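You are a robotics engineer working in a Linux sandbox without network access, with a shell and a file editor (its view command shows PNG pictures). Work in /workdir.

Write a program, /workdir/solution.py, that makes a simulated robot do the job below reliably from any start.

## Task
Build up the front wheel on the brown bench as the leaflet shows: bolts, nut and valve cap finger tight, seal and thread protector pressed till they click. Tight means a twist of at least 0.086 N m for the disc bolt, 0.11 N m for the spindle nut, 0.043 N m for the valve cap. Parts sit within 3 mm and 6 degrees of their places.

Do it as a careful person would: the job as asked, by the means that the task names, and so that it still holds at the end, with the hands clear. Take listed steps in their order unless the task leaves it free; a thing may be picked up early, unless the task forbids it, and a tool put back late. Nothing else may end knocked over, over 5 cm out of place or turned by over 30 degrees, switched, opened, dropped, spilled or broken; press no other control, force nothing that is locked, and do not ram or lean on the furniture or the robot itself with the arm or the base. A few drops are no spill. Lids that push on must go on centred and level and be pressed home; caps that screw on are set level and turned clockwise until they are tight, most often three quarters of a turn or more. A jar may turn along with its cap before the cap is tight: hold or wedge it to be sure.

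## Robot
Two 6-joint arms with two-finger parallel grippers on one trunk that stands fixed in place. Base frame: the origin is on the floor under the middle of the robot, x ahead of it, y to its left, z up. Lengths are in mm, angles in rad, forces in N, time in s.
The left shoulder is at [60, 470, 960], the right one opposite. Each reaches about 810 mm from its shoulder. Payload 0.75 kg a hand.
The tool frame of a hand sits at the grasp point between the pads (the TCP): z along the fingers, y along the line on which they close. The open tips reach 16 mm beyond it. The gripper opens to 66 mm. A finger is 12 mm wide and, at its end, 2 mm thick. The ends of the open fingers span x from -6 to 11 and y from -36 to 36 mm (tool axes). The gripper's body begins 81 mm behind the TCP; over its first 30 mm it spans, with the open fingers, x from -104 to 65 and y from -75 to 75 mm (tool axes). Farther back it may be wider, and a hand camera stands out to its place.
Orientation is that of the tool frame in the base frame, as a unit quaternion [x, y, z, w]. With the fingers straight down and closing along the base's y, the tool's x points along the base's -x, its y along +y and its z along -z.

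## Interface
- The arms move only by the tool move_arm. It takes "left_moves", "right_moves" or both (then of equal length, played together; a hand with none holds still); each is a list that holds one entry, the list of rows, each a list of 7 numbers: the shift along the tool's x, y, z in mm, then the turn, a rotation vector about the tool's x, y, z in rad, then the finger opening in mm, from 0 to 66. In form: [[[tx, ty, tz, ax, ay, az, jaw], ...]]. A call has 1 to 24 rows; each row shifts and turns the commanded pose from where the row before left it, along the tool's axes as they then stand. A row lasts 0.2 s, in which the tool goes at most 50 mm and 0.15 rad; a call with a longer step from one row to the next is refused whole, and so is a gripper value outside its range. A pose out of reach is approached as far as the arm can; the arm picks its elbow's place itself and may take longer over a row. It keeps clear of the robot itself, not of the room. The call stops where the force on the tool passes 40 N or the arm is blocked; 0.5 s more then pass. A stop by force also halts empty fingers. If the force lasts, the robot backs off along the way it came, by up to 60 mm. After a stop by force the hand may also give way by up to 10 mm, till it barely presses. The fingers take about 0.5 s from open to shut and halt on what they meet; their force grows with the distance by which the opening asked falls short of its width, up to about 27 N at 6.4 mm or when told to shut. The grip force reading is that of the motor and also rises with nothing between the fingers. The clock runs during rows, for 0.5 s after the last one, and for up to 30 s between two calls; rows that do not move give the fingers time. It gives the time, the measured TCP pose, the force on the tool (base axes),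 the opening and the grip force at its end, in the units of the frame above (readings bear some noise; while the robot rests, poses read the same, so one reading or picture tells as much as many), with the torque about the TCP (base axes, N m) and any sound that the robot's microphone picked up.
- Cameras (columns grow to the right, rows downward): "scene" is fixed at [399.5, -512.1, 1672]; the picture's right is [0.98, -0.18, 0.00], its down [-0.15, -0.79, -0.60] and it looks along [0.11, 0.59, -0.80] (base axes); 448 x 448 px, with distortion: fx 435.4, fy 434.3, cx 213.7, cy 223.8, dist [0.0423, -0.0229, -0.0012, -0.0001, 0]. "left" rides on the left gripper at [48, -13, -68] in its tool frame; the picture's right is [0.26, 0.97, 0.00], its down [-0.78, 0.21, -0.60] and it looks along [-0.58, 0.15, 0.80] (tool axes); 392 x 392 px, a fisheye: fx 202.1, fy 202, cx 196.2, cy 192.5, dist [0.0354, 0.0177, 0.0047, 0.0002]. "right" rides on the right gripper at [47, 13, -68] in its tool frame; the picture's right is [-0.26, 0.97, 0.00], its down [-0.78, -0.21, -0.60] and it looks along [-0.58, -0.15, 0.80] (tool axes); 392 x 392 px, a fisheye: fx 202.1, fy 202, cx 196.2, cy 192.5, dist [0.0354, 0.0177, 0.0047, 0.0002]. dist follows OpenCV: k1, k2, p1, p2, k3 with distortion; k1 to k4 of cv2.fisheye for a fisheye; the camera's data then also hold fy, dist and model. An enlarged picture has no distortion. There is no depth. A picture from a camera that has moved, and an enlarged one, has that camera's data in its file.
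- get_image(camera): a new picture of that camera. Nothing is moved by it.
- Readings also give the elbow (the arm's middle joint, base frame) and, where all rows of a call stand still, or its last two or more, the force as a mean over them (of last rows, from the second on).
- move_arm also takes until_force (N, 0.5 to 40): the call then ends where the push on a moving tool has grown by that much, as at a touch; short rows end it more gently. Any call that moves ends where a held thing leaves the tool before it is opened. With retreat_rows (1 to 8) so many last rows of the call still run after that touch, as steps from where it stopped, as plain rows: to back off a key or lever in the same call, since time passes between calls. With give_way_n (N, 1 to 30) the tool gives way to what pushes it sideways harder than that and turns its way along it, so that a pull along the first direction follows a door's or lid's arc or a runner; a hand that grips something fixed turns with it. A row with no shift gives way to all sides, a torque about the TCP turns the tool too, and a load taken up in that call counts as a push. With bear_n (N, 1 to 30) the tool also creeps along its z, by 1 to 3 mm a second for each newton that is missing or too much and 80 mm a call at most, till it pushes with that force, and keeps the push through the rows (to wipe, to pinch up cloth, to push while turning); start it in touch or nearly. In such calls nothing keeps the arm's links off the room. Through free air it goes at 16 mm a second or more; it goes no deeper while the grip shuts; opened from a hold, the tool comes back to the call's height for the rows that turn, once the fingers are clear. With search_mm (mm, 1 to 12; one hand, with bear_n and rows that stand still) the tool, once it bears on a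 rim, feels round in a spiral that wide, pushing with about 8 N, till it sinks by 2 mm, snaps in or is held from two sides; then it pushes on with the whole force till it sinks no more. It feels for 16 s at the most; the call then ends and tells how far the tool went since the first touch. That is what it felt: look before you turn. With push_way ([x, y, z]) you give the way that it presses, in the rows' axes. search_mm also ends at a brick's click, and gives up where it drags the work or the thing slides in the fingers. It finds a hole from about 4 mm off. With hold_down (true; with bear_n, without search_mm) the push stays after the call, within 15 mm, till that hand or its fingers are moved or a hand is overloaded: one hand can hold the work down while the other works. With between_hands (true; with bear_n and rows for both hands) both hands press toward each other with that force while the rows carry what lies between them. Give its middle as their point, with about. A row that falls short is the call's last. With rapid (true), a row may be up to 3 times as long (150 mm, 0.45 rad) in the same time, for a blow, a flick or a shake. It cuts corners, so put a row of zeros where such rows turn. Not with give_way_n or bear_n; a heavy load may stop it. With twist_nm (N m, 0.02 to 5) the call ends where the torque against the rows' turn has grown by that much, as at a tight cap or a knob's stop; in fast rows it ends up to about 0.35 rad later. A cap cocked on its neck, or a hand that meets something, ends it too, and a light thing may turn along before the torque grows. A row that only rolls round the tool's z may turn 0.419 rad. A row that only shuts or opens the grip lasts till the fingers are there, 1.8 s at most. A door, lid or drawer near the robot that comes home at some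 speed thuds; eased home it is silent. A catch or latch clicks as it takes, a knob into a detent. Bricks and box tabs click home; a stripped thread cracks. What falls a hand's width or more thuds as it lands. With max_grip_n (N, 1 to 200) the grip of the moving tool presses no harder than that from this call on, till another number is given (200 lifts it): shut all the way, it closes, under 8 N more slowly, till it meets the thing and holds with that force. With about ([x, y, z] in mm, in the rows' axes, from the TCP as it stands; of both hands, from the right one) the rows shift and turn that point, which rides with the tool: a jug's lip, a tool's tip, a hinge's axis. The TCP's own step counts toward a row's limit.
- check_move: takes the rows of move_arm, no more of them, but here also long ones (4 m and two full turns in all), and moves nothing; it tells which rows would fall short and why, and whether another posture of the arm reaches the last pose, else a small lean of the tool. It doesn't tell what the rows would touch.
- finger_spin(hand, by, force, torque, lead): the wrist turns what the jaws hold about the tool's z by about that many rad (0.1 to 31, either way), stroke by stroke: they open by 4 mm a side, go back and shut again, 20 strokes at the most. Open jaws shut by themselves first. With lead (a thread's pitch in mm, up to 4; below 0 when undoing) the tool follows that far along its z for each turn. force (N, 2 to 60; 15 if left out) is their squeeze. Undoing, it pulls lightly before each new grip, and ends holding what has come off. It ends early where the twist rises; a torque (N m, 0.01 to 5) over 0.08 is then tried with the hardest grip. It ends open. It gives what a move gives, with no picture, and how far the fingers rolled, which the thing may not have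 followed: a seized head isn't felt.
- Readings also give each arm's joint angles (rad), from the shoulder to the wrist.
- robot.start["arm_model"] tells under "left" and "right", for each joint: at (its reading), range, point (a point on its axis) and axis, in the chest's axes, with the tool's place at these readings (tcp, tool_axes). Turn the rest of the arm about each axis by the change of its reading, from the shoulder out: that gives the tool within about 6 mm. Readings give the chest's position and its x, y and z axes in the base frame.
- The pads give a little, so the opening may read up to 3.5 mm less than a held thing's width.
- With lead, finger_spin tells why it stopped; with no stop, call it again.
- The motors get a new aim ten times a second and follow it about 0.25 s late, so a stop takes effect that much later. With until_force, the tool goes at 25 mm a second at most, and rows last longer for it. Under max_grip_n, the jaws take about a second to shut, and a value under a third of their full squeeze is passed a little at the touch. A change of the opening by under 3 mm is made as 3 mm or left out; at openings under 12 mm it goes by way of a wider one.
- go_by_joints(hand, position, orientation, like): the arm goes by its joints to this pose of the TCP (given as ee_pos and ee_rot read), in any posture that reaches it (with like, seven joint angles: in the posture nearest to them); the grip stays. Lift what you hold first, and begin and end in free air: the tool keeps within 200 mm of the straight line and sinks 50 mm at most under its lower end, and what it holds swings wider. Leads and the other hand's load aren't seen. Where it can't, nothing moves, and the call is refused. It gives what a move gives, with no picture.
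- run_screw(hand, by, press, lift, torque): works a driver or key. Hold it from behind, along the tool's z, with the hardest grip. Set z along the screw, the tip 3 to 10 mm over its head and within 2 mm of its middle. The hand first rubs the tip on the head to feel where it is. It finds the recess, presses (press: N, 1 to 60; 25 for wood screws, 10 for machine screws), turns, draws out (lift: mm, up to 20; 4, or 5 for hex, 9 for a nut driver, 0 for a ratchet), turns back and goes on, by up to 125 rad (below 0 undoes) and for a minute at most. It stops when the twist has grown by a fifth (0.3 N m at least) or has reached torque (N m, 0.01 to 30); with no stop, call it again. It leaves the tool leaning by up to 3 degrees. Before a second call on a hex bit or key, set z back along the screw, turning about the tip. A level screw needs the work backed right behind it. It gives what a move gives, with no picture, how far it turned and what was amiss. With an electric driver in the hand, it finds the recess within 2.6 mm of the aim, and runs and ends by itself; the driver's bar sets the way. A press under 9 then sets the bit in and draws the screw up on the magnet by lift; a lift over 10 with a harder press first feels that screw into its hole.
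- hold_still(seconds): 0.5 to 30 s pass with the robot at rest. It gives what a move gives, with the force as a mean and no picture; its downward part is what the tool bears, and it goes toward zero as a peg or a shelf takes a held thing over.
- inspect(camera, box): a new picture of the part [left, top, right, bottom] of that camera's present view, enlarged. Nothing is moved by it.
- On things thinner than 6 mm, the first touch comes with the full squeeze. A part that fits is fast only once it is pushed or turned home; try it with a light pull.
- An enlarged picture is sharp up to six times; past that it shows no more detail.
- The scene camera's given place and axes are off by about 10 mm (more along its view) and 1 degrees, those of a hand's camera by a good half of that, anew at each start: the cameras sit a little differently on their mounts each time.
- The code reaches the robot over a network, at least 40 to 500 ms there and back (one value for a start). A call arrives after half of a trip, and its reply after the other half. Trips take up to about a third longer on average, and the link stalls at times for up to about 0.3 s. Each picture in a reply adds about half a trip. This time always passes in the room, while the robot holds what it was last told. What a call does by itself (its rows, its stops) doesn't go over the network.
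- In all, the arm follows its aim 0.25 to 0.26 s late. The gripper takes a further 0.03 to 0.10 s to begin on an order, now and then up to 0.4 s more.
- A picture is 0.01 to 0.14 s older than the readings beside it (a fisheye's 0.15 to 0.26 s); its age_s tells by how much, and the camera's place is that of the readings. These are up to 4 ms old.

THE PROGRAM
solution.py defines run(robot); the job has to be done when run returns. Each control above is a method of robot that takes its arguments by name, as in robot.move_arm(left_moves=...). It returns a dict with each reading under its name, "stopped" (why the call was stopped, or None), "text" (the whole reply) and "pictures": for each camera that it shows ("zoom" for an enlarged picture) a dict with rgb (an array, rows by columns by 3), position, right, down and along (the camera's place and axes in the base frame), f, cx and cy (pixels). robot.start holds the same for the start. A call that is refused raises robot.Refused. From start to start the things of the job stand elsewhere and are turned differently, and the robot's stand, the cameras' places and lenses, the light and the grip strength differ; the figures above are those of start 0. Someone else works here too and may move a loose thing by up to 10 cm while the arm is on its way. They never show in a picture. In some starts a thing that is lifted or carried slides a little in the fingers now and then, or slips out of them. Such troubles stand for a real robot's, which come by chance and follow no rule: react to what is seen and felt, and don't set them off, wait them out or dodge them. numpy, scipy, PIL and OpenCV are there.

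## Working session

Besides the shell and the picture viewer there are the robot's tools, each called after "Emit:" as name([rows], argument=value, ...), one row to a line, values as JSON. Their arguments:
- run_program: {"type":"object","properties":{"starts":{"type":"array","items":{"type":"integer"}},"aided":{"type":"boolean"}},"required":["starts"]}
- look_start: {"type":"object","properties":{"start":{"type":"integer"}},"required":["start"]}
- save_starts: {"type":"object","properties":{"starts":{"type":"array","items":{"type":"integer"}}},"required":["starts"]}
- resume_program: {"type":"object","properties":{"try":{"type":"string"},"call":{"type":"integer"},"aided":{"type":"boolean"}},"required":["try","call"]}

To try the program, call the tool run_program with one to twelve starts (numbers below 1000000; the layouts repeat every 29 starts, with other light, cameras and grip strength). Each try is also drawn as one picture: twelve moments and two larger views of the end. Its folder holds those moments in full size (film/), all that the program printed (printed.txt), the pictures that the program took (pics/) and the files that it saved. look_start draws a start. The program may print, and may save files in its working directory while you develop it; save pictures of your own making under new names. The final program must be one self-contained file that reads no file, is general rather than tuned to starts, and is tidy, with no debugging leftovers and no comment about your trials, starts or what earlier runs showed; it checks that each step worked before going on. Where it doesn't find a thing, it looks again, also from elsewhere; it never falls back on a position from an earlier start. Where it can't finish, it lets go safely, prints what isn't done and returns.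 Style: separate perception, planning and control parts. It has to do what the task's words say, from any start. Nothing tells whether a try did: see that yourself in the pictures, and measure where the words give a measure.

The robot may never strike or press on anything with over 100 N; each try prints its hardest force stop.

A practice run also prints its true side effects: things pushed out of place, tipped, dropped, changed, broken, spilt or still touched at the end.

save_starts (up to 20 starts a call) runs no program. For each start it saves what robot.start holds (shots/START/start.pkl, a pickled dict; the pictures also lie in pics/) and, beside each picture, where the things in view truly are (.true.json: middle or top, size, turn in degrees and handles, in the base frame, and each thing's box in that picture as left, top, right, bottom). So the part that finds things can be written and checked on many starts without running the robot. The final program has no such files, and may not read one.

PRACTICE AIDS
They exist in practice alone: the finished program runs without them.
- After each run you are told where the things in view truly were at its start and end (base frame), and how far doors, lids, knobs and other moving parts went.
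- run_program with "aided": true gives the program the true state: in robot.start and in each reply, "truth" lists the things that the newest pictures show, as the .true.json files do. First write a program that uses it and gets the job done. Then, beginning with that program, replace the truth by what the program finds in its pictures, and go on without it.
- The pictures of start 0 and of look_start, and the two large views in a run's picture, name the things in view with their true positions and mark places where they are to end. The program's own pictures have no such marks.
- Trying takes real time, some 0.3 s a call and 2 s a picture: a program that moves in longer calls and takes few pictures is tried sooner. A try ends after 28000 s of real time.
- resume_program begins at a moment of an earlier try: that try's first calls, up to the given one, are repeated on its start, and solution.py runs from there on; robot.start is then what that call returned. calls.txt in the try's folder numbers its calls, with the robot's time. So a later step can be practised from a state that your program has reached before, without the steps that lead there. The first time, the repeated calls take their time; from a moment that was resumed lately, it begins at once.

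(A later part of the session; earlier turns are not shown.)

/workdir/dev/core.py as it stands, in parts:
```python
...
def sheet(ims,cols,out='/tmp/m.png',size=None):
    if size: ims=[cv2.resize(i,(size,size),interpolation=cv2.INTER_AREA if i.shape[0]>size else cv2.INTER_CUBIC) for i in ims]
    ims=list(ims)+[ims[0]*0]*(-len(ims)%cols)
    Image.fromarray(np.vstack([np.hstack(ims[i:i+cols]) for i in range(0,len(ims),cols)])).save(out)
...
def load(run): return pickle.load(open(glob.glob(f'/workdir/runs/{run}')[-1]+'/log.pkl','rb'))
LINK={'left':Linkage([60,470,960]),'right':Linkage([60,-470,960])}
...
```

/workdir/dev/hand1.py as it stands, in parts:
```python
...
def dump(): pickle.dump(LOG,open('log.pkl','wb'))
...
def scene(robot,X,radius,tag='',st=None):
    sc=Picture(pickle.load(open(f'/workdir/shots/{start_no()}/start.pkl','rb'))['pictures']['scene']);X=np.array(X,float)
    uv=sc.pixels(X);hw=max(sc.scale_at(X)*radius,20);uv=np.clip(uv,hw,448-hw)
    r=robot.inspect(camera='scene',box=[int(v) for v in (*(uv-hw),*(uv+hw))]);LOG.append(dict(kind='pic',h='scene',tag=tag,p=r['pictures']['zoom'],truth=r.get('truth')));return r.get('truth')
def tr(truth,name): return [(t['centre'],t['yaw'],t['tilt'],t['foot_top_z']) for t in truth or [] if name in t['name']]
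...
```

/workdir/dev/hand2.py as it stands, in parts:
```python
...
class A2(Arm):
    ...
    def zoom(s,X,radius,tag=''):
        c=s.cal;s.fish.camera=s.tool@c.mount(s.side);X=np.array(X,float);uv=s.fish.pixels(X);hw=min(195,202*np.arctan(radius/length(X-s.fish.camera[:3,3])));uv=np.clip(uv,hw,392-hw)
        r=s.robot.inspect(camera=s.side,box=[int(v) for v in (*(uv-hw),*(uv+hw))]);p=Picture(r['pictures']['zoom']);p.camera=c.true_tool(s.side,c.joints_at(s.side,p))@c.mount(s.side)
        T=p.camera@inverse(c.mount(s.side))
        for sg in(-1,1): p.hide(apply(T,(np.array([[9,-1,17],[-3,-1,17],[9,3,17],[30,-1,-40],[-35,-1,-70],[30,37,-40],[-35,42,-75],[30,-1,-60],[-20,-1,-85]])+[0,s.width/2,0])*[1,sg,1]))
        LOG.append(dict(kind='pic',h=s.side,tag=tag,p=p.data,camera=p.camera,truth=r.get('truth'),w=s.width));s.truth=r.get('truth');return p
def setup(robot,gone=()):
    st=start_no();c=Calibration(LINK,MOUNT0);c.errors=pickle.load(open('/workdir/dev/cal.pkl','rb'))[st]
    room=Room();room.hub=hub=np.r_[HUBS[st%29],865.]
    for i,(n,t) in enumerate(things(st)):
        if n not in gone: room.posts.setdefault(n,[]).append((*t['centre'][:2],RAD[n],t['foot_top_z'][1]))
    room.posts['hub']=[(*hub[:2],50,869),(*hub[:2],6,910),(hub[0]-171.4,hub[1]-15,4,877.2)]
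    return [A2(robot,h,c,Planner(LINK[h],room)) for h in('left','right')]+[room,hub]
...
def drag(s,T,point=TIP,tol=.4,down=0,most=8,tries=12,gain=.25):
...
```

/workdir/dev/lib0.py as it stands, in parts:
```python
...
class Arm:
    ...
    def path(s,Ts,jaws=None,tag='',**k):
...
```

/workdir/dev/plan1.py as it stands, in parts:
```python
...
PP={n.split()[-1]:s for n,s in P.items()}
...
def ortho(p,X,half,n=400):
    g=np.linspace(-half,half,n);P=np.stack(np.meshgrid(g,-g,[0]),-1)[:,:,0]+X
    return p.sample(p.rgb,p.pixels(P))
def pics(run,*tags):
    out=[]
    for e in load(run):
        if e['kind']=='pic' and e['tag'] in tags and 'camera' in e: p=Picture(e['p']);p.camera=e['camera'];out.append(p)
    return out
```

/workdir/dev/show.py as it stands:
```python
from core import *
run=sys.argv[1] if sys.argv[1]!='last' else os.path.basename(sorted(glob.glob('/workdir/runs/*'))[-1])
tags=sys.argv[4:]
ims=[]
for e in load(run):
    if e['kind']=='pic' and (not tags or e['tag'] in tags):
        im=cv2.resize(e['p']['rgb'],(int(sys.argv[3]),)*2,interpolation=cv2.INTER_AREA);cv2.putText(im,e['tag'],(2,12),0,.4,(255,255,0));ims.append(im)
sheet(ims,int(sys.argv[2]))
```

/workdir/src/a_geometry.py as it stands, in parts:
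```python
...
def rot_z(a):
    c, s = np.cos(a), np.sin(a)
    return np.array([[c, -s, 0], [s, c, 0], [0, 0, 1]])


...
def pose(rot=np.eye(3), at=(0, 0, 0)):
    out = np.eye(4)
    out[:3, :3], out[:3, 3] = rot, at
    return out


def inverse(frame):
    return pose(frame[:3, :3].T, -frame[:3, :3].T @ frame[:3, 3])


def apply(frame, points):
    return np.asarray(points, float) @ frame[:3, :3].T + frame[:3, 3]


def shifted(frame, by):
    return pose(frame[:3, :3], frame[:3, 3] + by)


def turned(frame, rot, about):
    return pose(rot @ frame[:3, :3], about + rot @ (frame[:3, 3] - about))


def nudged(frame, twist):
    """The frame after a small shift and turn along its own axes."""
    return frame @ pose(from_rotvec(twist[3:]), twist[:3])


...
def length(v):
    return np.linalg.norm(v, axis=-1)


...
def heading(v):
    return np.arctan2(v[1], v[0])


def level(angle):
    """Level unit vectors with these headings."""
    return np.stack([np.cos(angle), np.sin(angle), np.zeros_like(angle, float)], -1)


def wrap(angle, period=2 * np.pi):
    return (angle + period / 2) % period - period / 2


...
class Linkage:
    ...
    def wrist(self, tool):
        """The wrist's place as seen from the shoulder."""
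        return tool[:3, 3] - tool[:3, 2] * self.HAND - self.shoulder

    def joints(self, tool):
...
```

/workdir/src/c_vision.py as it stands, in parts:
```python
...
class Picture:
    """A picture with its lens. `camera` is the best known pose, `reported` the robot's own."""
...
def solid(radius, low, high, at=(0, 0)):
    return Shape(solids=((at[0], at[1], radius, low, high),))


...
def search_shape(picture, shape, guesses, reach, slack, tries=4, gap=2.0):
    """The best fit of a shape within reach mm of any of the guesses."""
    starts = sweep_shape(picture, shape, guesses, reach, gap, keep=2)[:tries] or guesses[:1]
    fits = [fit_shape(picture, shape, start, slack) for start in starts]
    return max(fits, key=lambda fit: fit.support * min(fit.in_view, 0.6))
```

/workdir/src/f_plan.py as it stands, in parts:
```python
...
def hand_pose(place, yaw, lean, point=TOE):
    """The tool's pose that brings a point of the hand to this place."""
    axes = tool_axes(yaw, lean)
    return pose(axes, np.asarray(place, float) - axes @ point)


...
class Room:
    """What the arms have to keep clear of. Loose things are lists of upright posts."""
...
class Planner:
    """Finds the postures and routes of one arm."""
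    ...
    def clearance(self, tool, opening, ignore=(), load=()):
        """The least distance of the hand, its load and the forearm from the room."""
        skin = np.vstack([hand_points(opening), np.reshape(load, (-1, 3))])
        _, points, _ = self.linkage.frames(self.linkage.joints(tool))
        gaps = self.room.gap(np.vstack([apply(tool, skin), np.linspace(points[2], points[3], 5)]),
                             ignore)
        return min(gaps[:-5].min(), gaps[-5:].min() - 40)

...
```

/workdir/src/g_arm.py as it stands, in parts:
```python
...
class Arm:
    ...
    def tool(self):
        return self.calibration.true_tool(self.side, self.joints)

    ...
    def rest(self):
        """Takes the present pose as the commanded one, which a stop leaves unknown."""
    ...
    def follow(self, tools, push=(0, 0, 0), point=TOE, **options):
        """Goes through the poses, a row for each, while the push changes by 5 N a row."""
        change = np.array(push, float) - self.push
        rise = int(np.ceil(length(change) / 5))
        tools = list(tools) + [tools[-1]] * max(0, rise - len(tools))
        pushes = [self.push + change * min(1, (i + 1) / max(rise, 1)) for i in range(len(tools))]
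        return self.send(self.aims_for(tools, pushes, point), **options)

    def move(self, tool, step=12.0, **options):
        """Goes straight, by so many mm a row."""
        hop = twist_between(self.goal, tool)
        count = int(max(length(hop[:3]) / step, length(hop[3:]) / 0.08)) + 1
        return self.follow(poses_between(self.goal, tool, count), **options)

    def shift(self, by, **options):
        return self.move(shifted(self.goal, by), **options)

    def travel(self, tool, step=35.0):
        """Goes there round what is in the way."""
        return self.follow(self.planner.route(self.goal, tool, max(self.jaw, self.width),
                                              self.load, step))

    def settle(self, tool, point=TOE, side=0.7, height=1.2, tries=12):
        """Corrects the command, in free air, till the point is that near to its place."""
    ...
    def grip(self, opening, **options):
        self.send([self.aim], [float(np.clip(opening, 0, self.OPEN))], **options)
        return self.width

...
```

View /tmp/m.png

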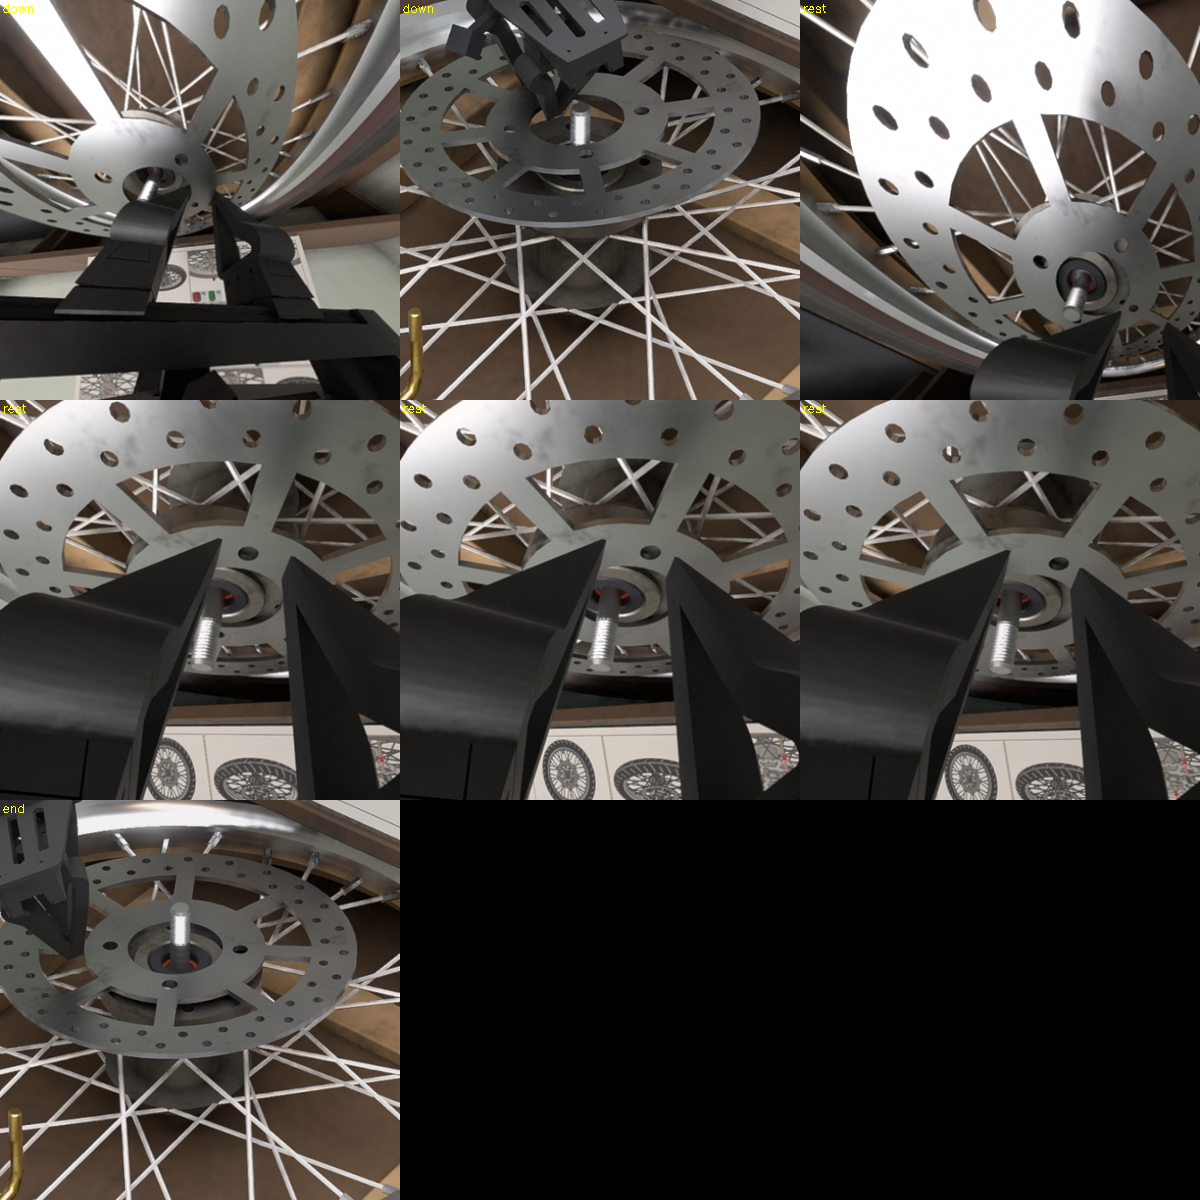

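```bash
cd /workdir/dev && python3 - <<'E'
from hand2 import *
P=pics('027_start8','rest')
sc=[Picture(e['p']) for e in load('027_start8') if e['tag']=='end'][0]
sheet([ortho(P[0],np.array([560,239,872]),120),ortho(P[1],np.array([557,239,872]),120),ortho(sc,np.array([557,239,872]),130)],3)
for e in load('027_start8'):
    if e['kind']=='move' and 545<e['r']['time_s']<560: print(e['r']['time_s'],apply(e['tool'],TOE),e['r']['left_wrist_force'],e['r']['left_wrist_torque'],e['r']['left_gripper_width'])
E
```

```text
545.1 [513.46 286.23 864.4 ] [7.3, 1.6, 7.2] [-0.04, 0.22, -0.05] 11.2
546.1 [512.02 285.65 862.96] [14.4, -0.3, 3.9] [0.15, 0.16, 0.01] 11.2
547.0 [509.96 285.41 862.64] [11.0, 1.9, 2.8] [0.06, -0.16, 0.19] 11.2
548.0 [509.28 285.   862.51] [10.3, 3.7, 3.0] [0.17, -0.18, 0.15] 11.2
548.9 [508.52 284.27 862.7 ] [3.6, 6.5, 2.7] [-0.07, -0.14, 0.23] 11.2
549.8 [508.52 284.17 862.8 ] [8.3, 6.6, 3.8] [0.23, 0.11, 0.12] 11.2
550.7 [508.42 283.97 862.8 ] [9.7, 6.5, 5.7] [0.19, 0.3, 0.11] 11.2
551.7 [508.42 283.97 862.8 ] [4.7, 8.9, 5.1] [0.11, 0.23, 0.14] 11.2
552.6 [508.42 283.87 862.81] [5.0, 8.8, 6.0] [0.15, 0.35, 0.16] 11.2
553.5 [508.42 283.87 862.81] [4.9, 9.5, 6.2] [0.17, 0.34, 0.1] 11.2
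554.4 [508.42 283.88 862.8 ] [-1.6, 11.7, 7.7] [0.17, 0.31, 0.15] 11.2
555.4 [508.42 283.88 862.8 ] [-0.3, 9.9, 7.2] [0.18, 0.38, 0.11] 11.2
556.5 [508.49 284.   862.81] [-9.5, 2.9, 1.2] [-0.12, -0.1, 0.15] 11.2
558.0 [508.47 284.08 862.79] [-1.7, 0.6, -0.5] [0.02, -0.28, 0.03] 24.4
559.4 [508.12 282.38 890.06] [1.5, -1.1, -7.8] [-0.14, -0.18, 0.08] 24.4
```

View /tmp/m.png

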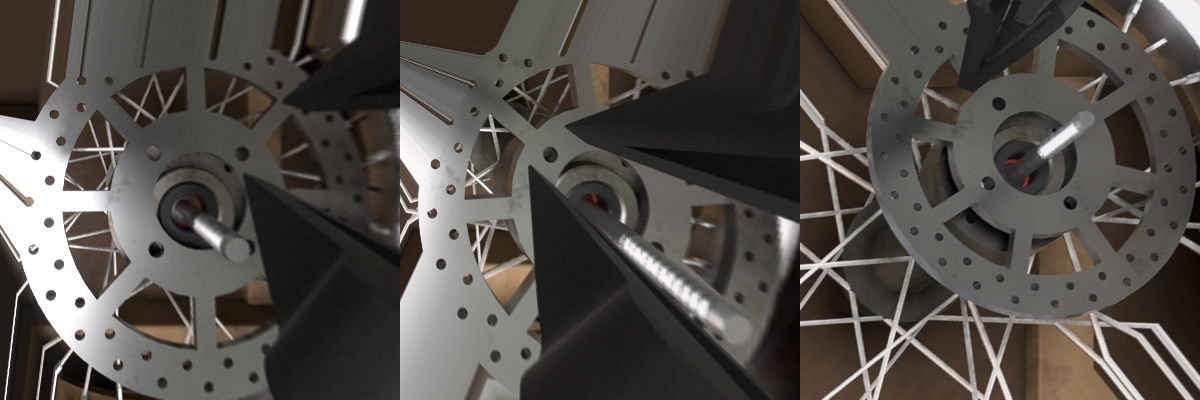

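```bash
cd /workdir && cat >> dev/disc1.py <<'E'
def see_disc(L,hub,E,tag,reach=6,tilts=(0,)):
    p=L.zoom(E[:3,3],100,tag);f=search_shape(p,DISC_SHAPE+solid(6,0,41),[nudged(E,[0,0,0,a*DEG,b*DEG,0]) for a in tilts for b in tilts],reach,[5,5,5,.1,.1,.1]);print(tag,round(f.support,2),f.pose[:3,3]-hub,f.pose[:2,2]/DEG,round(wrap(heading(f.pose[:3,0]),np.pi/2)/DEG,2),tr(L.truth,'brake')[0][:3]);return f.pose
E
cp solution.py dev/exp027.py; cat > solution.py <<'E'
import sys; sys.path.insert(0,'/workdir/dev')
from disc1 import *
def run(robot):
    L,R,room,hub=setup(robot,['tube','bearing','seal','disc']);L.jaw=31;L.rest()
    for it in range(5):
        E=see_disc(L,hub,pose(at=hub+5*UP),'rest',12,(-3,0,3));yaw=wrap(heading(E[:3,0]),np.pi/2)
        if it==4 or abs(yaw)<.2*DEG and E[2,3]<869.3 and it: break
        a=135*DEG;g=hand_pose(67*level(a)-11*UP,a+np.pi,20*DEG);A=E@g;B=pose(at=hub+3.5*UP)@g;B[2,3]=A[2,3]
        L.jaw=24;L.travel(shifted(A,25*UP));L.settle(shifted(A,16*UP),side=1);L.move(A,step=4);print(L.grip(0),L.at()-apply(A,TOE))
        L.load=[inverse(g)[:3,3]];L.weight=3
        L.drag(B,L.load[0],most=14);L.weight=0;L.load=();L.move(L.tool);print(L.at()-apply(B,TOE));L.grip(24);L.shift(40*UP);L.grip(60)
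    scene(robot,hub,120,'end');dump()
E
```

```text
(no output)
```

Emit:
resume_program(try="027_start8", call=378, aided=true)

```text
start 8: the program ran to its end; ended at 578 s after 41 calls; force stops 0; side effects: none; picture: runs/028_start8/film.png
truly, at the start (base frame, mm): long distance tube middle [300.0, -269.0, 770.0], turned 74.0 degrees; ball bearing middle [439.0, -153.0, 746.0], turned 160.0 degrees; brake disc middle [373.0, 676.0, 758.0], turned -84.0 degrees; short collar middle [355.0, -80.0, 751.0], turned 10.0 degrees; spindle washer middle [302.0, -63.0, 755.0], turned -100.0 degrees; dust seal middle [308.0, -161.0, 744.0], turned -71.0 degrees; disc bolt middle [287.0, -224.0, 758.0], turned -89.0 degrees; disc bolt middle [327.0, -224.0, 758.0], turned -89.0 degrees; disc bolt middle [367.0, -223.0, 758.0], turned -89.0 degrees; disc bolt middle [407.0, -222.0, 758.0], turned -89.0 degrees; spindle nut middle [360.0, -39.0, 745.0], turned -104.0 degrees; thread protector middle [256.0, 509.0, 748.0], turned -107.0 degrees; valve cap middle [245.0, 95.0, 748.0], turned -94.0 degrees; washer peg middle [302.0, -63.0, 749.0], turned -100.0 degrees; bench wheel middle [555.0, 230.0, 826.0], turned -90.0 degrees; bolt block middle [347.0, -223.0, 750.0], turned -89.0 degrees
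truly, at the end (base frame, mm): ball bearing middle [555.0, 230.0, 856.0], turned -78.0 degrees; brake disc middle [555.0, 230.0, 867.0], turned -180.0 degrees; short collar middle [355.0, -80.0, 751.0], turned 10.0 degrees; spindle washer middle [302.0, -63.0, 755.0], turned -100.0 degrees; dust seal middle [555.0, 230.0, 866.0], turned -56.0 degrees; disc bolt middle [287.0, -224.0, 758.0], turned -89.0 degrees; disc bolt middle [327.0, -224.0, 758.0], turned -89.0 degrees; disc bolt middle [367.0, -223.0, 758.0], turned -89.0 degrees; disc bolt middle [407.0, -222.0, 758.0], turned -89.0 degrees; spindle nut middle [360.0, -39.0, 745.0], turned -104.0 degrees; thread protector middle [256.0, 509.0, 748.0], turned -107.0 degrees; valve cap middle [245.0, 95.0, 748.0], turned -94.0 degrees; bench wheel middle [555.0, 230.0, 826.0], turned -90.0 degrees; bolt block middle [347.0, -223.0, 750.0], turned -89.0 degrees; red plug middle [426.0, -378.0, 746.0], turned -90.0 degrees; red lead middle [329.0, -400.0, 743.0]
rest 0.85 [5.19 9.26 6.9 ] [2.93 4.89] -0.35 ([560.0, 239.0, 871.0], 180.0, 6)
11.2 [-0.64 -0.07  0.65]
drag [-4.7 -8.8] [-3.5 -7.8] [-1.9 -4.3] [-0.1  0.2] [-0.94 -3.21  0.  ]
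[-0.49 -1.02  2.92]
rest 0.91 [ 0.07 -0.51  3.8 ] [0.07 0.06] 0.77 ([555.0, 229.0, 867.0], -179.0, 0)
11.2 [ 0.61 -0.77 -0.12]
drag [-0.7  1.2] [-0.6  0.8] [-0.6  0.7] [-0.5  0.6] [-0.2  0.6] [-0.2  0.5] [-0.1  0.2] [-2.96  2.03  0.  ]
[ 0.06 -0.31  0.13]
rest 0.85 [-0.43  0.35  3.74] [0.08 0.03] 0.2 ([555.0, 230.0, 867.0], -180.0, 0)
```

```bash
cd /workdir
cp solution.py dev/exp028.py; tail -1 runs/028_start8/calls.txt; cat >> dev/hand2.py <<'E'
PAD=np.array([4.4,0,11.])
def grip_pose(xy,toe,yaw,lean):
    T=hand_pose([xy[0],xy[1],0],yaw,lean,PAD);return shifted(T,(toe-apply(T,TOE)[2])*UP)
def near(truth,name,X): return min(tr(truth,name) or [([0,0,0],)],key=lambda t:length(np.array(t[0][:2])-X[:2]))[:3]
def arc_to(L,T,C,by,step=.1,**k):
    n=int(np.ceil(abs(by)/step));return L.follow([turned(T,rot_z(by*i/n),C) for i in range(1,n+1)],**k)
E
cat > solution.py <<'E'
import sys; sys.path.insert(0,'/workdir/dev')
from disc1 import *
def run(robot):
    L,R,room,hub=setup(robot,['tube','bearing','seal','disc']);L.rest();R.rest();room.posts['hub'].append((*hub[:2],110,869))
    R.travel(hand_pose([330,-520,950],-.2,.1))
    X=np.array([407.,-222,740]);lean=50*DEG;yaw=-60*DEG
    L.travel(shifted(grip_pose(X,763,yaw,lean),30*UP));p=L.zoom(X+25*UP,30,'bolt')
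    f=search_shape(p,PP['bolt'],[pose(rot_z(a*DEG),X) for a in range(0,60,10)],8,[5,5,.5,.002,.002,.1]);X=f.pose[:3,3];yaw+=wrap(heading(f.pose[:3,0])-yaw,60*DEG);print(f.support,X,yaw/DEG)
    T=grip_pose(X,763,yaw,lean);L.jaw=22;L.settle(shifted(T,12*UP),PAD);L.settle(T,PAD,1,1,3);print(L.at()-X,L.grip(0));held=inverse(L.tool)@pose(rot_z(yaw),X+6*UP);L.zoom(X+25*UP,25,'grip')
    L.shift(30*UP,step=4);L.zoom(L.at(),25,'held');scene(robot,L.at(),25,'held');print(near(L.truth,'disc bolt',X))
    C=hub+[-28,-28,0];B=pose(rot_z(5*DEG),C)@inverse(held)
    L.travel(shifted(B,25*UP));print(L.settle(shifted(B,7*UP),held[:3,3],.5));L.zoom(C,25,'over');print(near(L.truth,'disc bolt',C))
    def st(tag): print(tag,L.at(held[:3,3])-C,L.force,L.torque,L.width,round(heading(L.tool[:3,1])/DEG-90,1),near(scene(robot,C+10*UP,30,tag),'disc bolt',C))
    for z in(3,0,-3,-6,-9): L.move(shifted(B,z*UP),step=1.5);st('in')
    z=L.at(held[:3,3])[2]-865
    for i in range(4):
        T=shifted(B,z*UP);arc_to(L,T,C,-60*DEG,push=-3*UP);st('turned');z=L.at(held[:3,3])[2]-865
        T=turned(shifted(B,z*UP),rot_z(-60*DEG),C);L.move(T);L.grip(20);arc_to(L,shifted(T,2*UP),C,60*DEG);L.settle(shifted(B,z*UP),PAD,1,1,3);st('back');L.grip(0)
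    dump()
E
```

```text
419 578.3 s inspect
```

Emit:
resume_program(try="028_start8", call=418, aided=true)

```text
start 8: the program ran to its end; ended at 664 s after 65 calls; force stops 1, the hardest at 40 N; side effects: none; picture: runs/029_start8/film.png
truly, at the start (base frame, mm): long distance tube middle [300.0, -269.0, 770.0], turned 74.0 degrees; ball bearing middle [439.0, -153.0, 746.0], turned 160.0 degrees; brake disc middle [373.0, 676.0, 758.0], turned -84.0 degrees; short collar middle [355.0, -80.0, 751.0], turned 10.0 degrees; spindle washer middle [302.0, -63.0, 755.0], turned -100.0 degrees; dust seal middle [308.0, -161.0, 744.0], turned -71.0 degrees; disc bolt middle [287.0, -224.0, 758.0], turned -89.0 degrees; disc bolt middle [327.0, -224.0, 758.0], turned -89.0 degrees; disc bolt middle [367.0, -223.0, 758.0], turned -89.0 degrees; disc bolt middle [407.0, -222.0, 758.0], turned -89.0 degrees; spindle nut middle [360.0, -39.0, 745.0], turned -104.0 degrees; thread protector middle [256.0, 509.0, 748.0], turned -107.0 degrees; valve cap middle [245.0, 95.0, 748.0], turned -94.0 degrees; washer peg middle [302.0, -63.0, 749.0], turned -100.0 degrees; bench wheel middle [555.0, 230.0, 826.0], turned -90.0 degrees; bolt block middle [347.0, -223.0, 750.0], turned -89.0 degrees
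truly, at the end (base frame, mm): ball bearing middle [555.0, 230.0, 856.0], turned -78.0 degrees; brake disc middle [555.0, 230.0, 867.0], turned 145.0 degrees; short collar middle [355.0, -80.0, 751.0], turned 10.0 degrees; spindle washer middle [302.0, -63.0, 755.0], turned -100.0 degrees; dust seal middle [555.0, 230.0, 866.0], turned -56.0 degrees; disc bolt middle [287.0, -224.0, 758.0], turned -89.0 degrees; disc bolt middle [327.0, -224.0, 758.0], turned -89.0 degrees; disc bolt middle [367.0, -223.0, 758.0], turned -89.0 degrees; disc bolt middle [407.0, -222.0, 758.0], turned -89.0 degrees; spindle nut middle [360.0, -39.0, 745.0], turned -104.0 degrees; thread protector middle [256.0, 509.0, 748.0], turned -107.0 degrees; valve cap middle [245.0, 95.0, 748.0], turned -94.0 degrees; bench wheel middle [555.0, 230.0, 826.0], turned -90.0 degrees; green lead middle [329.0, -499.0, 743.0]; green plug middle [426.0, -522.0, 746.0], turned -90.0 degrees; green plug middle [426.0, -476.0, 746.0], turned -90.0 degrees
  >> 586.5 ['stopped in row 18 (left hand): the force on the tool passed its limit at 40 N (the readings are from after the stop); the commanded pose is now the me']
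0.9333333333333333 [ 405.15 -226.47  739.92] -89.55032062893501
  >> 590.8 ['left hand out of reach, approached as far as the arm can: row 11 (row 11: joint 2 at its end (1 is at the shoulder); short by 10.0 mm and 0.035 rad)']
  >> 592.7 ['left hand out of reach, approached as far as the arm can: row 1 (row 1: joint 2 at its end (1 is at the shoulder); short by 11.0 mm and 0.017 rad)']
[43.5  92.43 23.51] 0.0
([407.0, -222.0, 758.0], -89.0, 0)
True
([407.0, -222.0, 758.0], -89.0, 0)
in [ 0.25 -1.75  6.24] [-1.3  1.3  2.8] [ 0.23 -0.06  0.13] 0.0 20.3 ([407.0, -222.0, 758.0], -89.0, 0)
in [ 0.37 -0.66  0.02] [-0.9  2.   4.1] [-0.26  0.06 -0.04] 0.0 20.4 ([407.0, -222.0, 758.0], -89.0, 0)
in [ 0.44 -1.11 -1.87] [-0.3 -1.1  4.5] [0.19 0.05 0.15] 0.0 20.2 ([407.0, -222.0, 758.0], -89.0, 0)
in [-0.19 -0.8  -5.26] [ 0.6 -1.9  4.3] [0.15 0.1  0.21] 0.0 20.3 ([407.0, -222.0, 758.0], -89.0, 0)
in [ 0.28 -0.85 -8.65] [ 0.1 -1.4  4.9] [0.14 0.08 0.24] 0.0 20.2 ([407.0, -222.0, 758.0], -89.0, 0)
turned [ -4.03  -0.25 -11.55] [-9.4  1.8  2.3] [ 0.17 -0.18  0.07] 0.0 -40.7 ([407.0, -222.0, 758.0], -89.0, 0)
back [  0.49  -1.64 -10.6 ] [ 4.9 -4.6 -1.5] [ 0.1  -0.08 -0.1 ] 19.9 20.2 ([407.0, -222.0, 758.0], -89.0, 0)
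turned [ -3.88  -1.51 -13.51] [-11.1   1.5   5.4] [ 0.18 -0.1   0.04] 0.0 -40.6 ([407.0, -222.0, 758.0], -89.0, 0)
back [  1.41   1.22 -13.2 ] [-3.   3.3  3. ] [0.14 0.09 0.21] 19.9 21.0 ([407.0, -222.0, 758.0], -89.0, 0)
turned [ -2.79  -1.68 -14.96] [-12.1   2.2   8.6] [ 0.11 -0.05  0.05] 0.0 -40.4 ([407.0, -222.0, 758.0], -89.0, 0)
back [  0.68  -0.37 -14.7 ] [-2.4  3.  -3.2] [-0.17 -0.04 -0.08] 19.9 20.1 ([407.0, -222.0, 758.0], -89.0, 0)
turned [ -2.1   -3.43 -12.86] [-15.5   3.4  11.2] [ 0.12 -0.01  0.03] 0.0 -40.7 ([407.0, -222.0, 758.0], -89.0, 0)
back [  0.86  -0.39 -12.79] [-6.2  7.8  1.4] [-0.18 -0.03 -0.11] 19.9 20.3 ([407.0, -222.0, 758.0], -89.0, 0)
```

```bash
cd /workdir/dev && python3 show.py last 6 230
```

```text
(no output)
```

View /tmp/m.png

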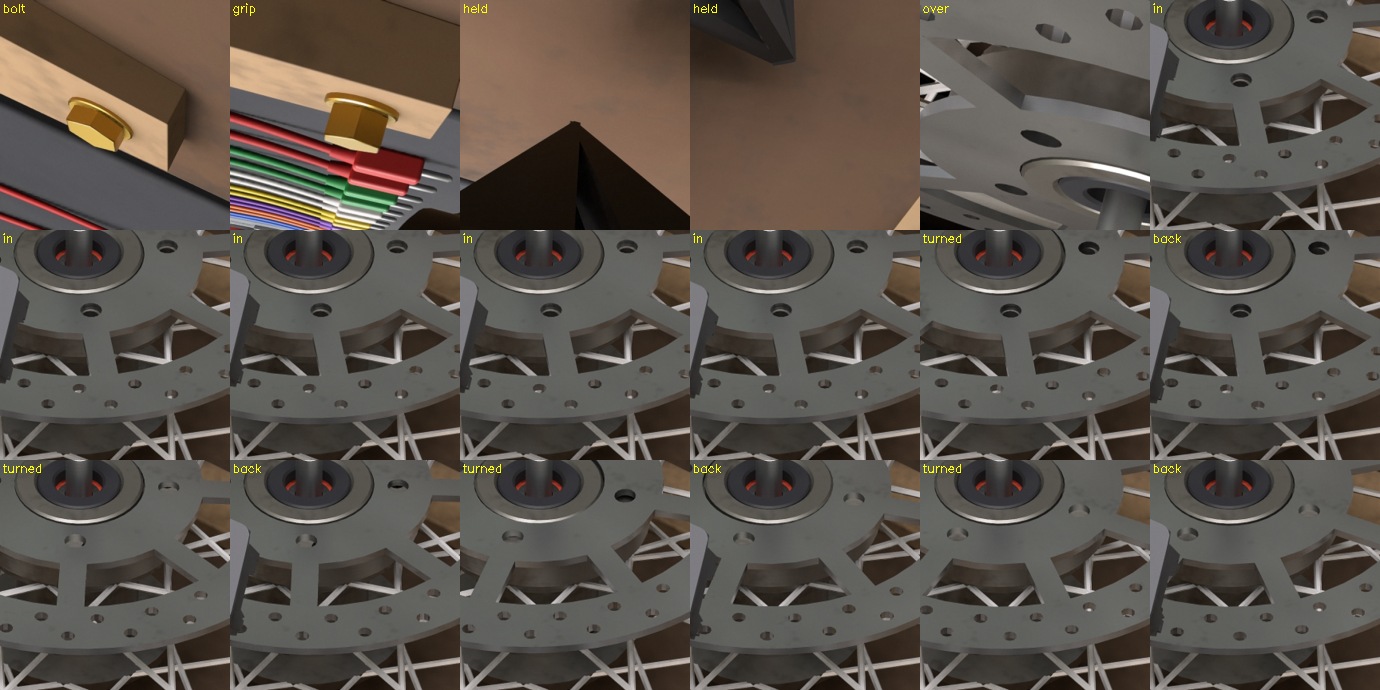

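```bash
cd /workdir/dev && python3 - <<'E'
from hand2 import *
room=Room();room.hub=np.array([555,230,865.]);pl=Planner(LINK['left'],room)
for e in load('029_start8'):
    if e['kind']=='move' and e['r']['time_s']<594 and e['h']=='left':
        r=e['r'];print(r['time_s'],apply(e['tool'],TOE),r['left_wrist_force'],np.array(r['left_joint angles']),r['left_elbow'],round(pl.clearance(e['tool'],60)),r['right_ee_pos'],r['right_elbow'])
T=shifted(grip_pose([407,-222],763,-60*DEG,50*DEG),30*UP);print(LINK['left'].joints(T),length(LINK['left'].wrist(T)))
s=pickle.load(open('/workdir/shots/8/start.pkl','rb'));print([j['range'] for j in s['arm_model']['left']['joints']] if 'joints' in s['arm_model']['left'] else s['arm_model']['left'])
E
```

```text
578.9 [505.96 279.85 893.  ] [0.7, 0.1, 3.8] [ 0.34  0.34  0.    1.66  0.22  0.86 -0.56] [206.0, 419.1, 1224.1] 58 [395.5, -297.0, 944.4] [116.8, -440.9, 1258.8]
586.5 [532.1  -52.62 853.05] [18.5, -21.3, 1.6] [ 0.82  1.    0.    0.71  0.04  0.8  -0.14] [253.0, 261.0, 1073.1] 8 [331.0, -522.9, 962.4] [40.8, -465.9, 1265.0]
587.5 [531.75 -52.36 852.77] [-0.6, 0.3, 8.3] [ 0.82  1.    0.    0.71  0.03  0.8  -0.15] [253.0, 261.0, 1073.1] 8 [331.0, -522.9, 962.4] [40.8, -465.9, 1265.0]
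590.8 [ 458.99 -140.77  792.11] [-10.4, 13.5, 4.7] [ 0.92  1.22  0.    0.5   0.36  0.75 -0.54] [244.0, 230.0, 1006.2] -4 [331.0, -522.9, 962.4] [40.8, -465.9, 1265.0]
591.8 [ 456.75 -137.75  782.12] [2.9, -4.1, 2.7] [ 0.92  1.23  0.    0.52  0.36  0.74 -0.55] [244.1, 229.9, 1005.1] -9 [331.0, -522.9, 962.4] [40.8, -465.9, 1265.0]
592.7 [ 451.62 -137.8   772.41] [4.9, -6.5, 2.1] [ 0.92  1.23  0.    0.55  0.39  0.73 -0.58] [243.9, 228.9, 1005.1] -15 [331.0, -522.9, 962.4] [40.8, -465.9, 1265.0]
593.6 [ 448.65 -134.04  763.43] [2.9, -4.6, 3.7] [ 0.92  1.23  0.    0.57  0.39  0.72 -0.59] [243.0, 229.1, 1005.0] -20 [331.0, -522.9, 962.4] [40.8, -465.9, 1265.0]
[-1.12  1.41  0.2   0.09  0.67 -0.12] 616.2042353187721
{'at': [1.07373, 0.40561, 0.0, 0.99571, 0.00175, 1.75824, 1.06919], 'range': [[-3.05433, 3.05433], [-1.81514, 1.22173], [0.0, 0.0], [0.03491, 3.10669], [-3.05433, 3.05433], [-1.8326, 2.19911], [-3.05433, 3.05433]], 'point': [[60.0, 470.0, -48.0], [60.0, 470.0, 0.0], [60.0, 470.0, 0.0], [142.5, 317.9, 252.2], [236.6, 144.6, 285.9], [283.6, 58.0, 302.8], [282.5, 59.5, 198.0]], 'axis': [[0.0, 0.0, -1.0], [0.8789, 0.4769, 0.0], [0.0, 0.0, 0.0], [0.8789, 0.4769, 0.0], [-0.4701, 0.8664, -0.1686], [0.8791, 0.4767, -0.0017], [0.0101, -0.015, 0.9998]], 'slides': [False, False, False, False, False, False, False], 'tcp': [281.6, 60.9, 103.0], 'tool_axes': [[-1.0, 0.0039, 0.0093], [0.004, 0.9999, 0.0149], [-0.0093, 0.015, -0.9998]]}
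```

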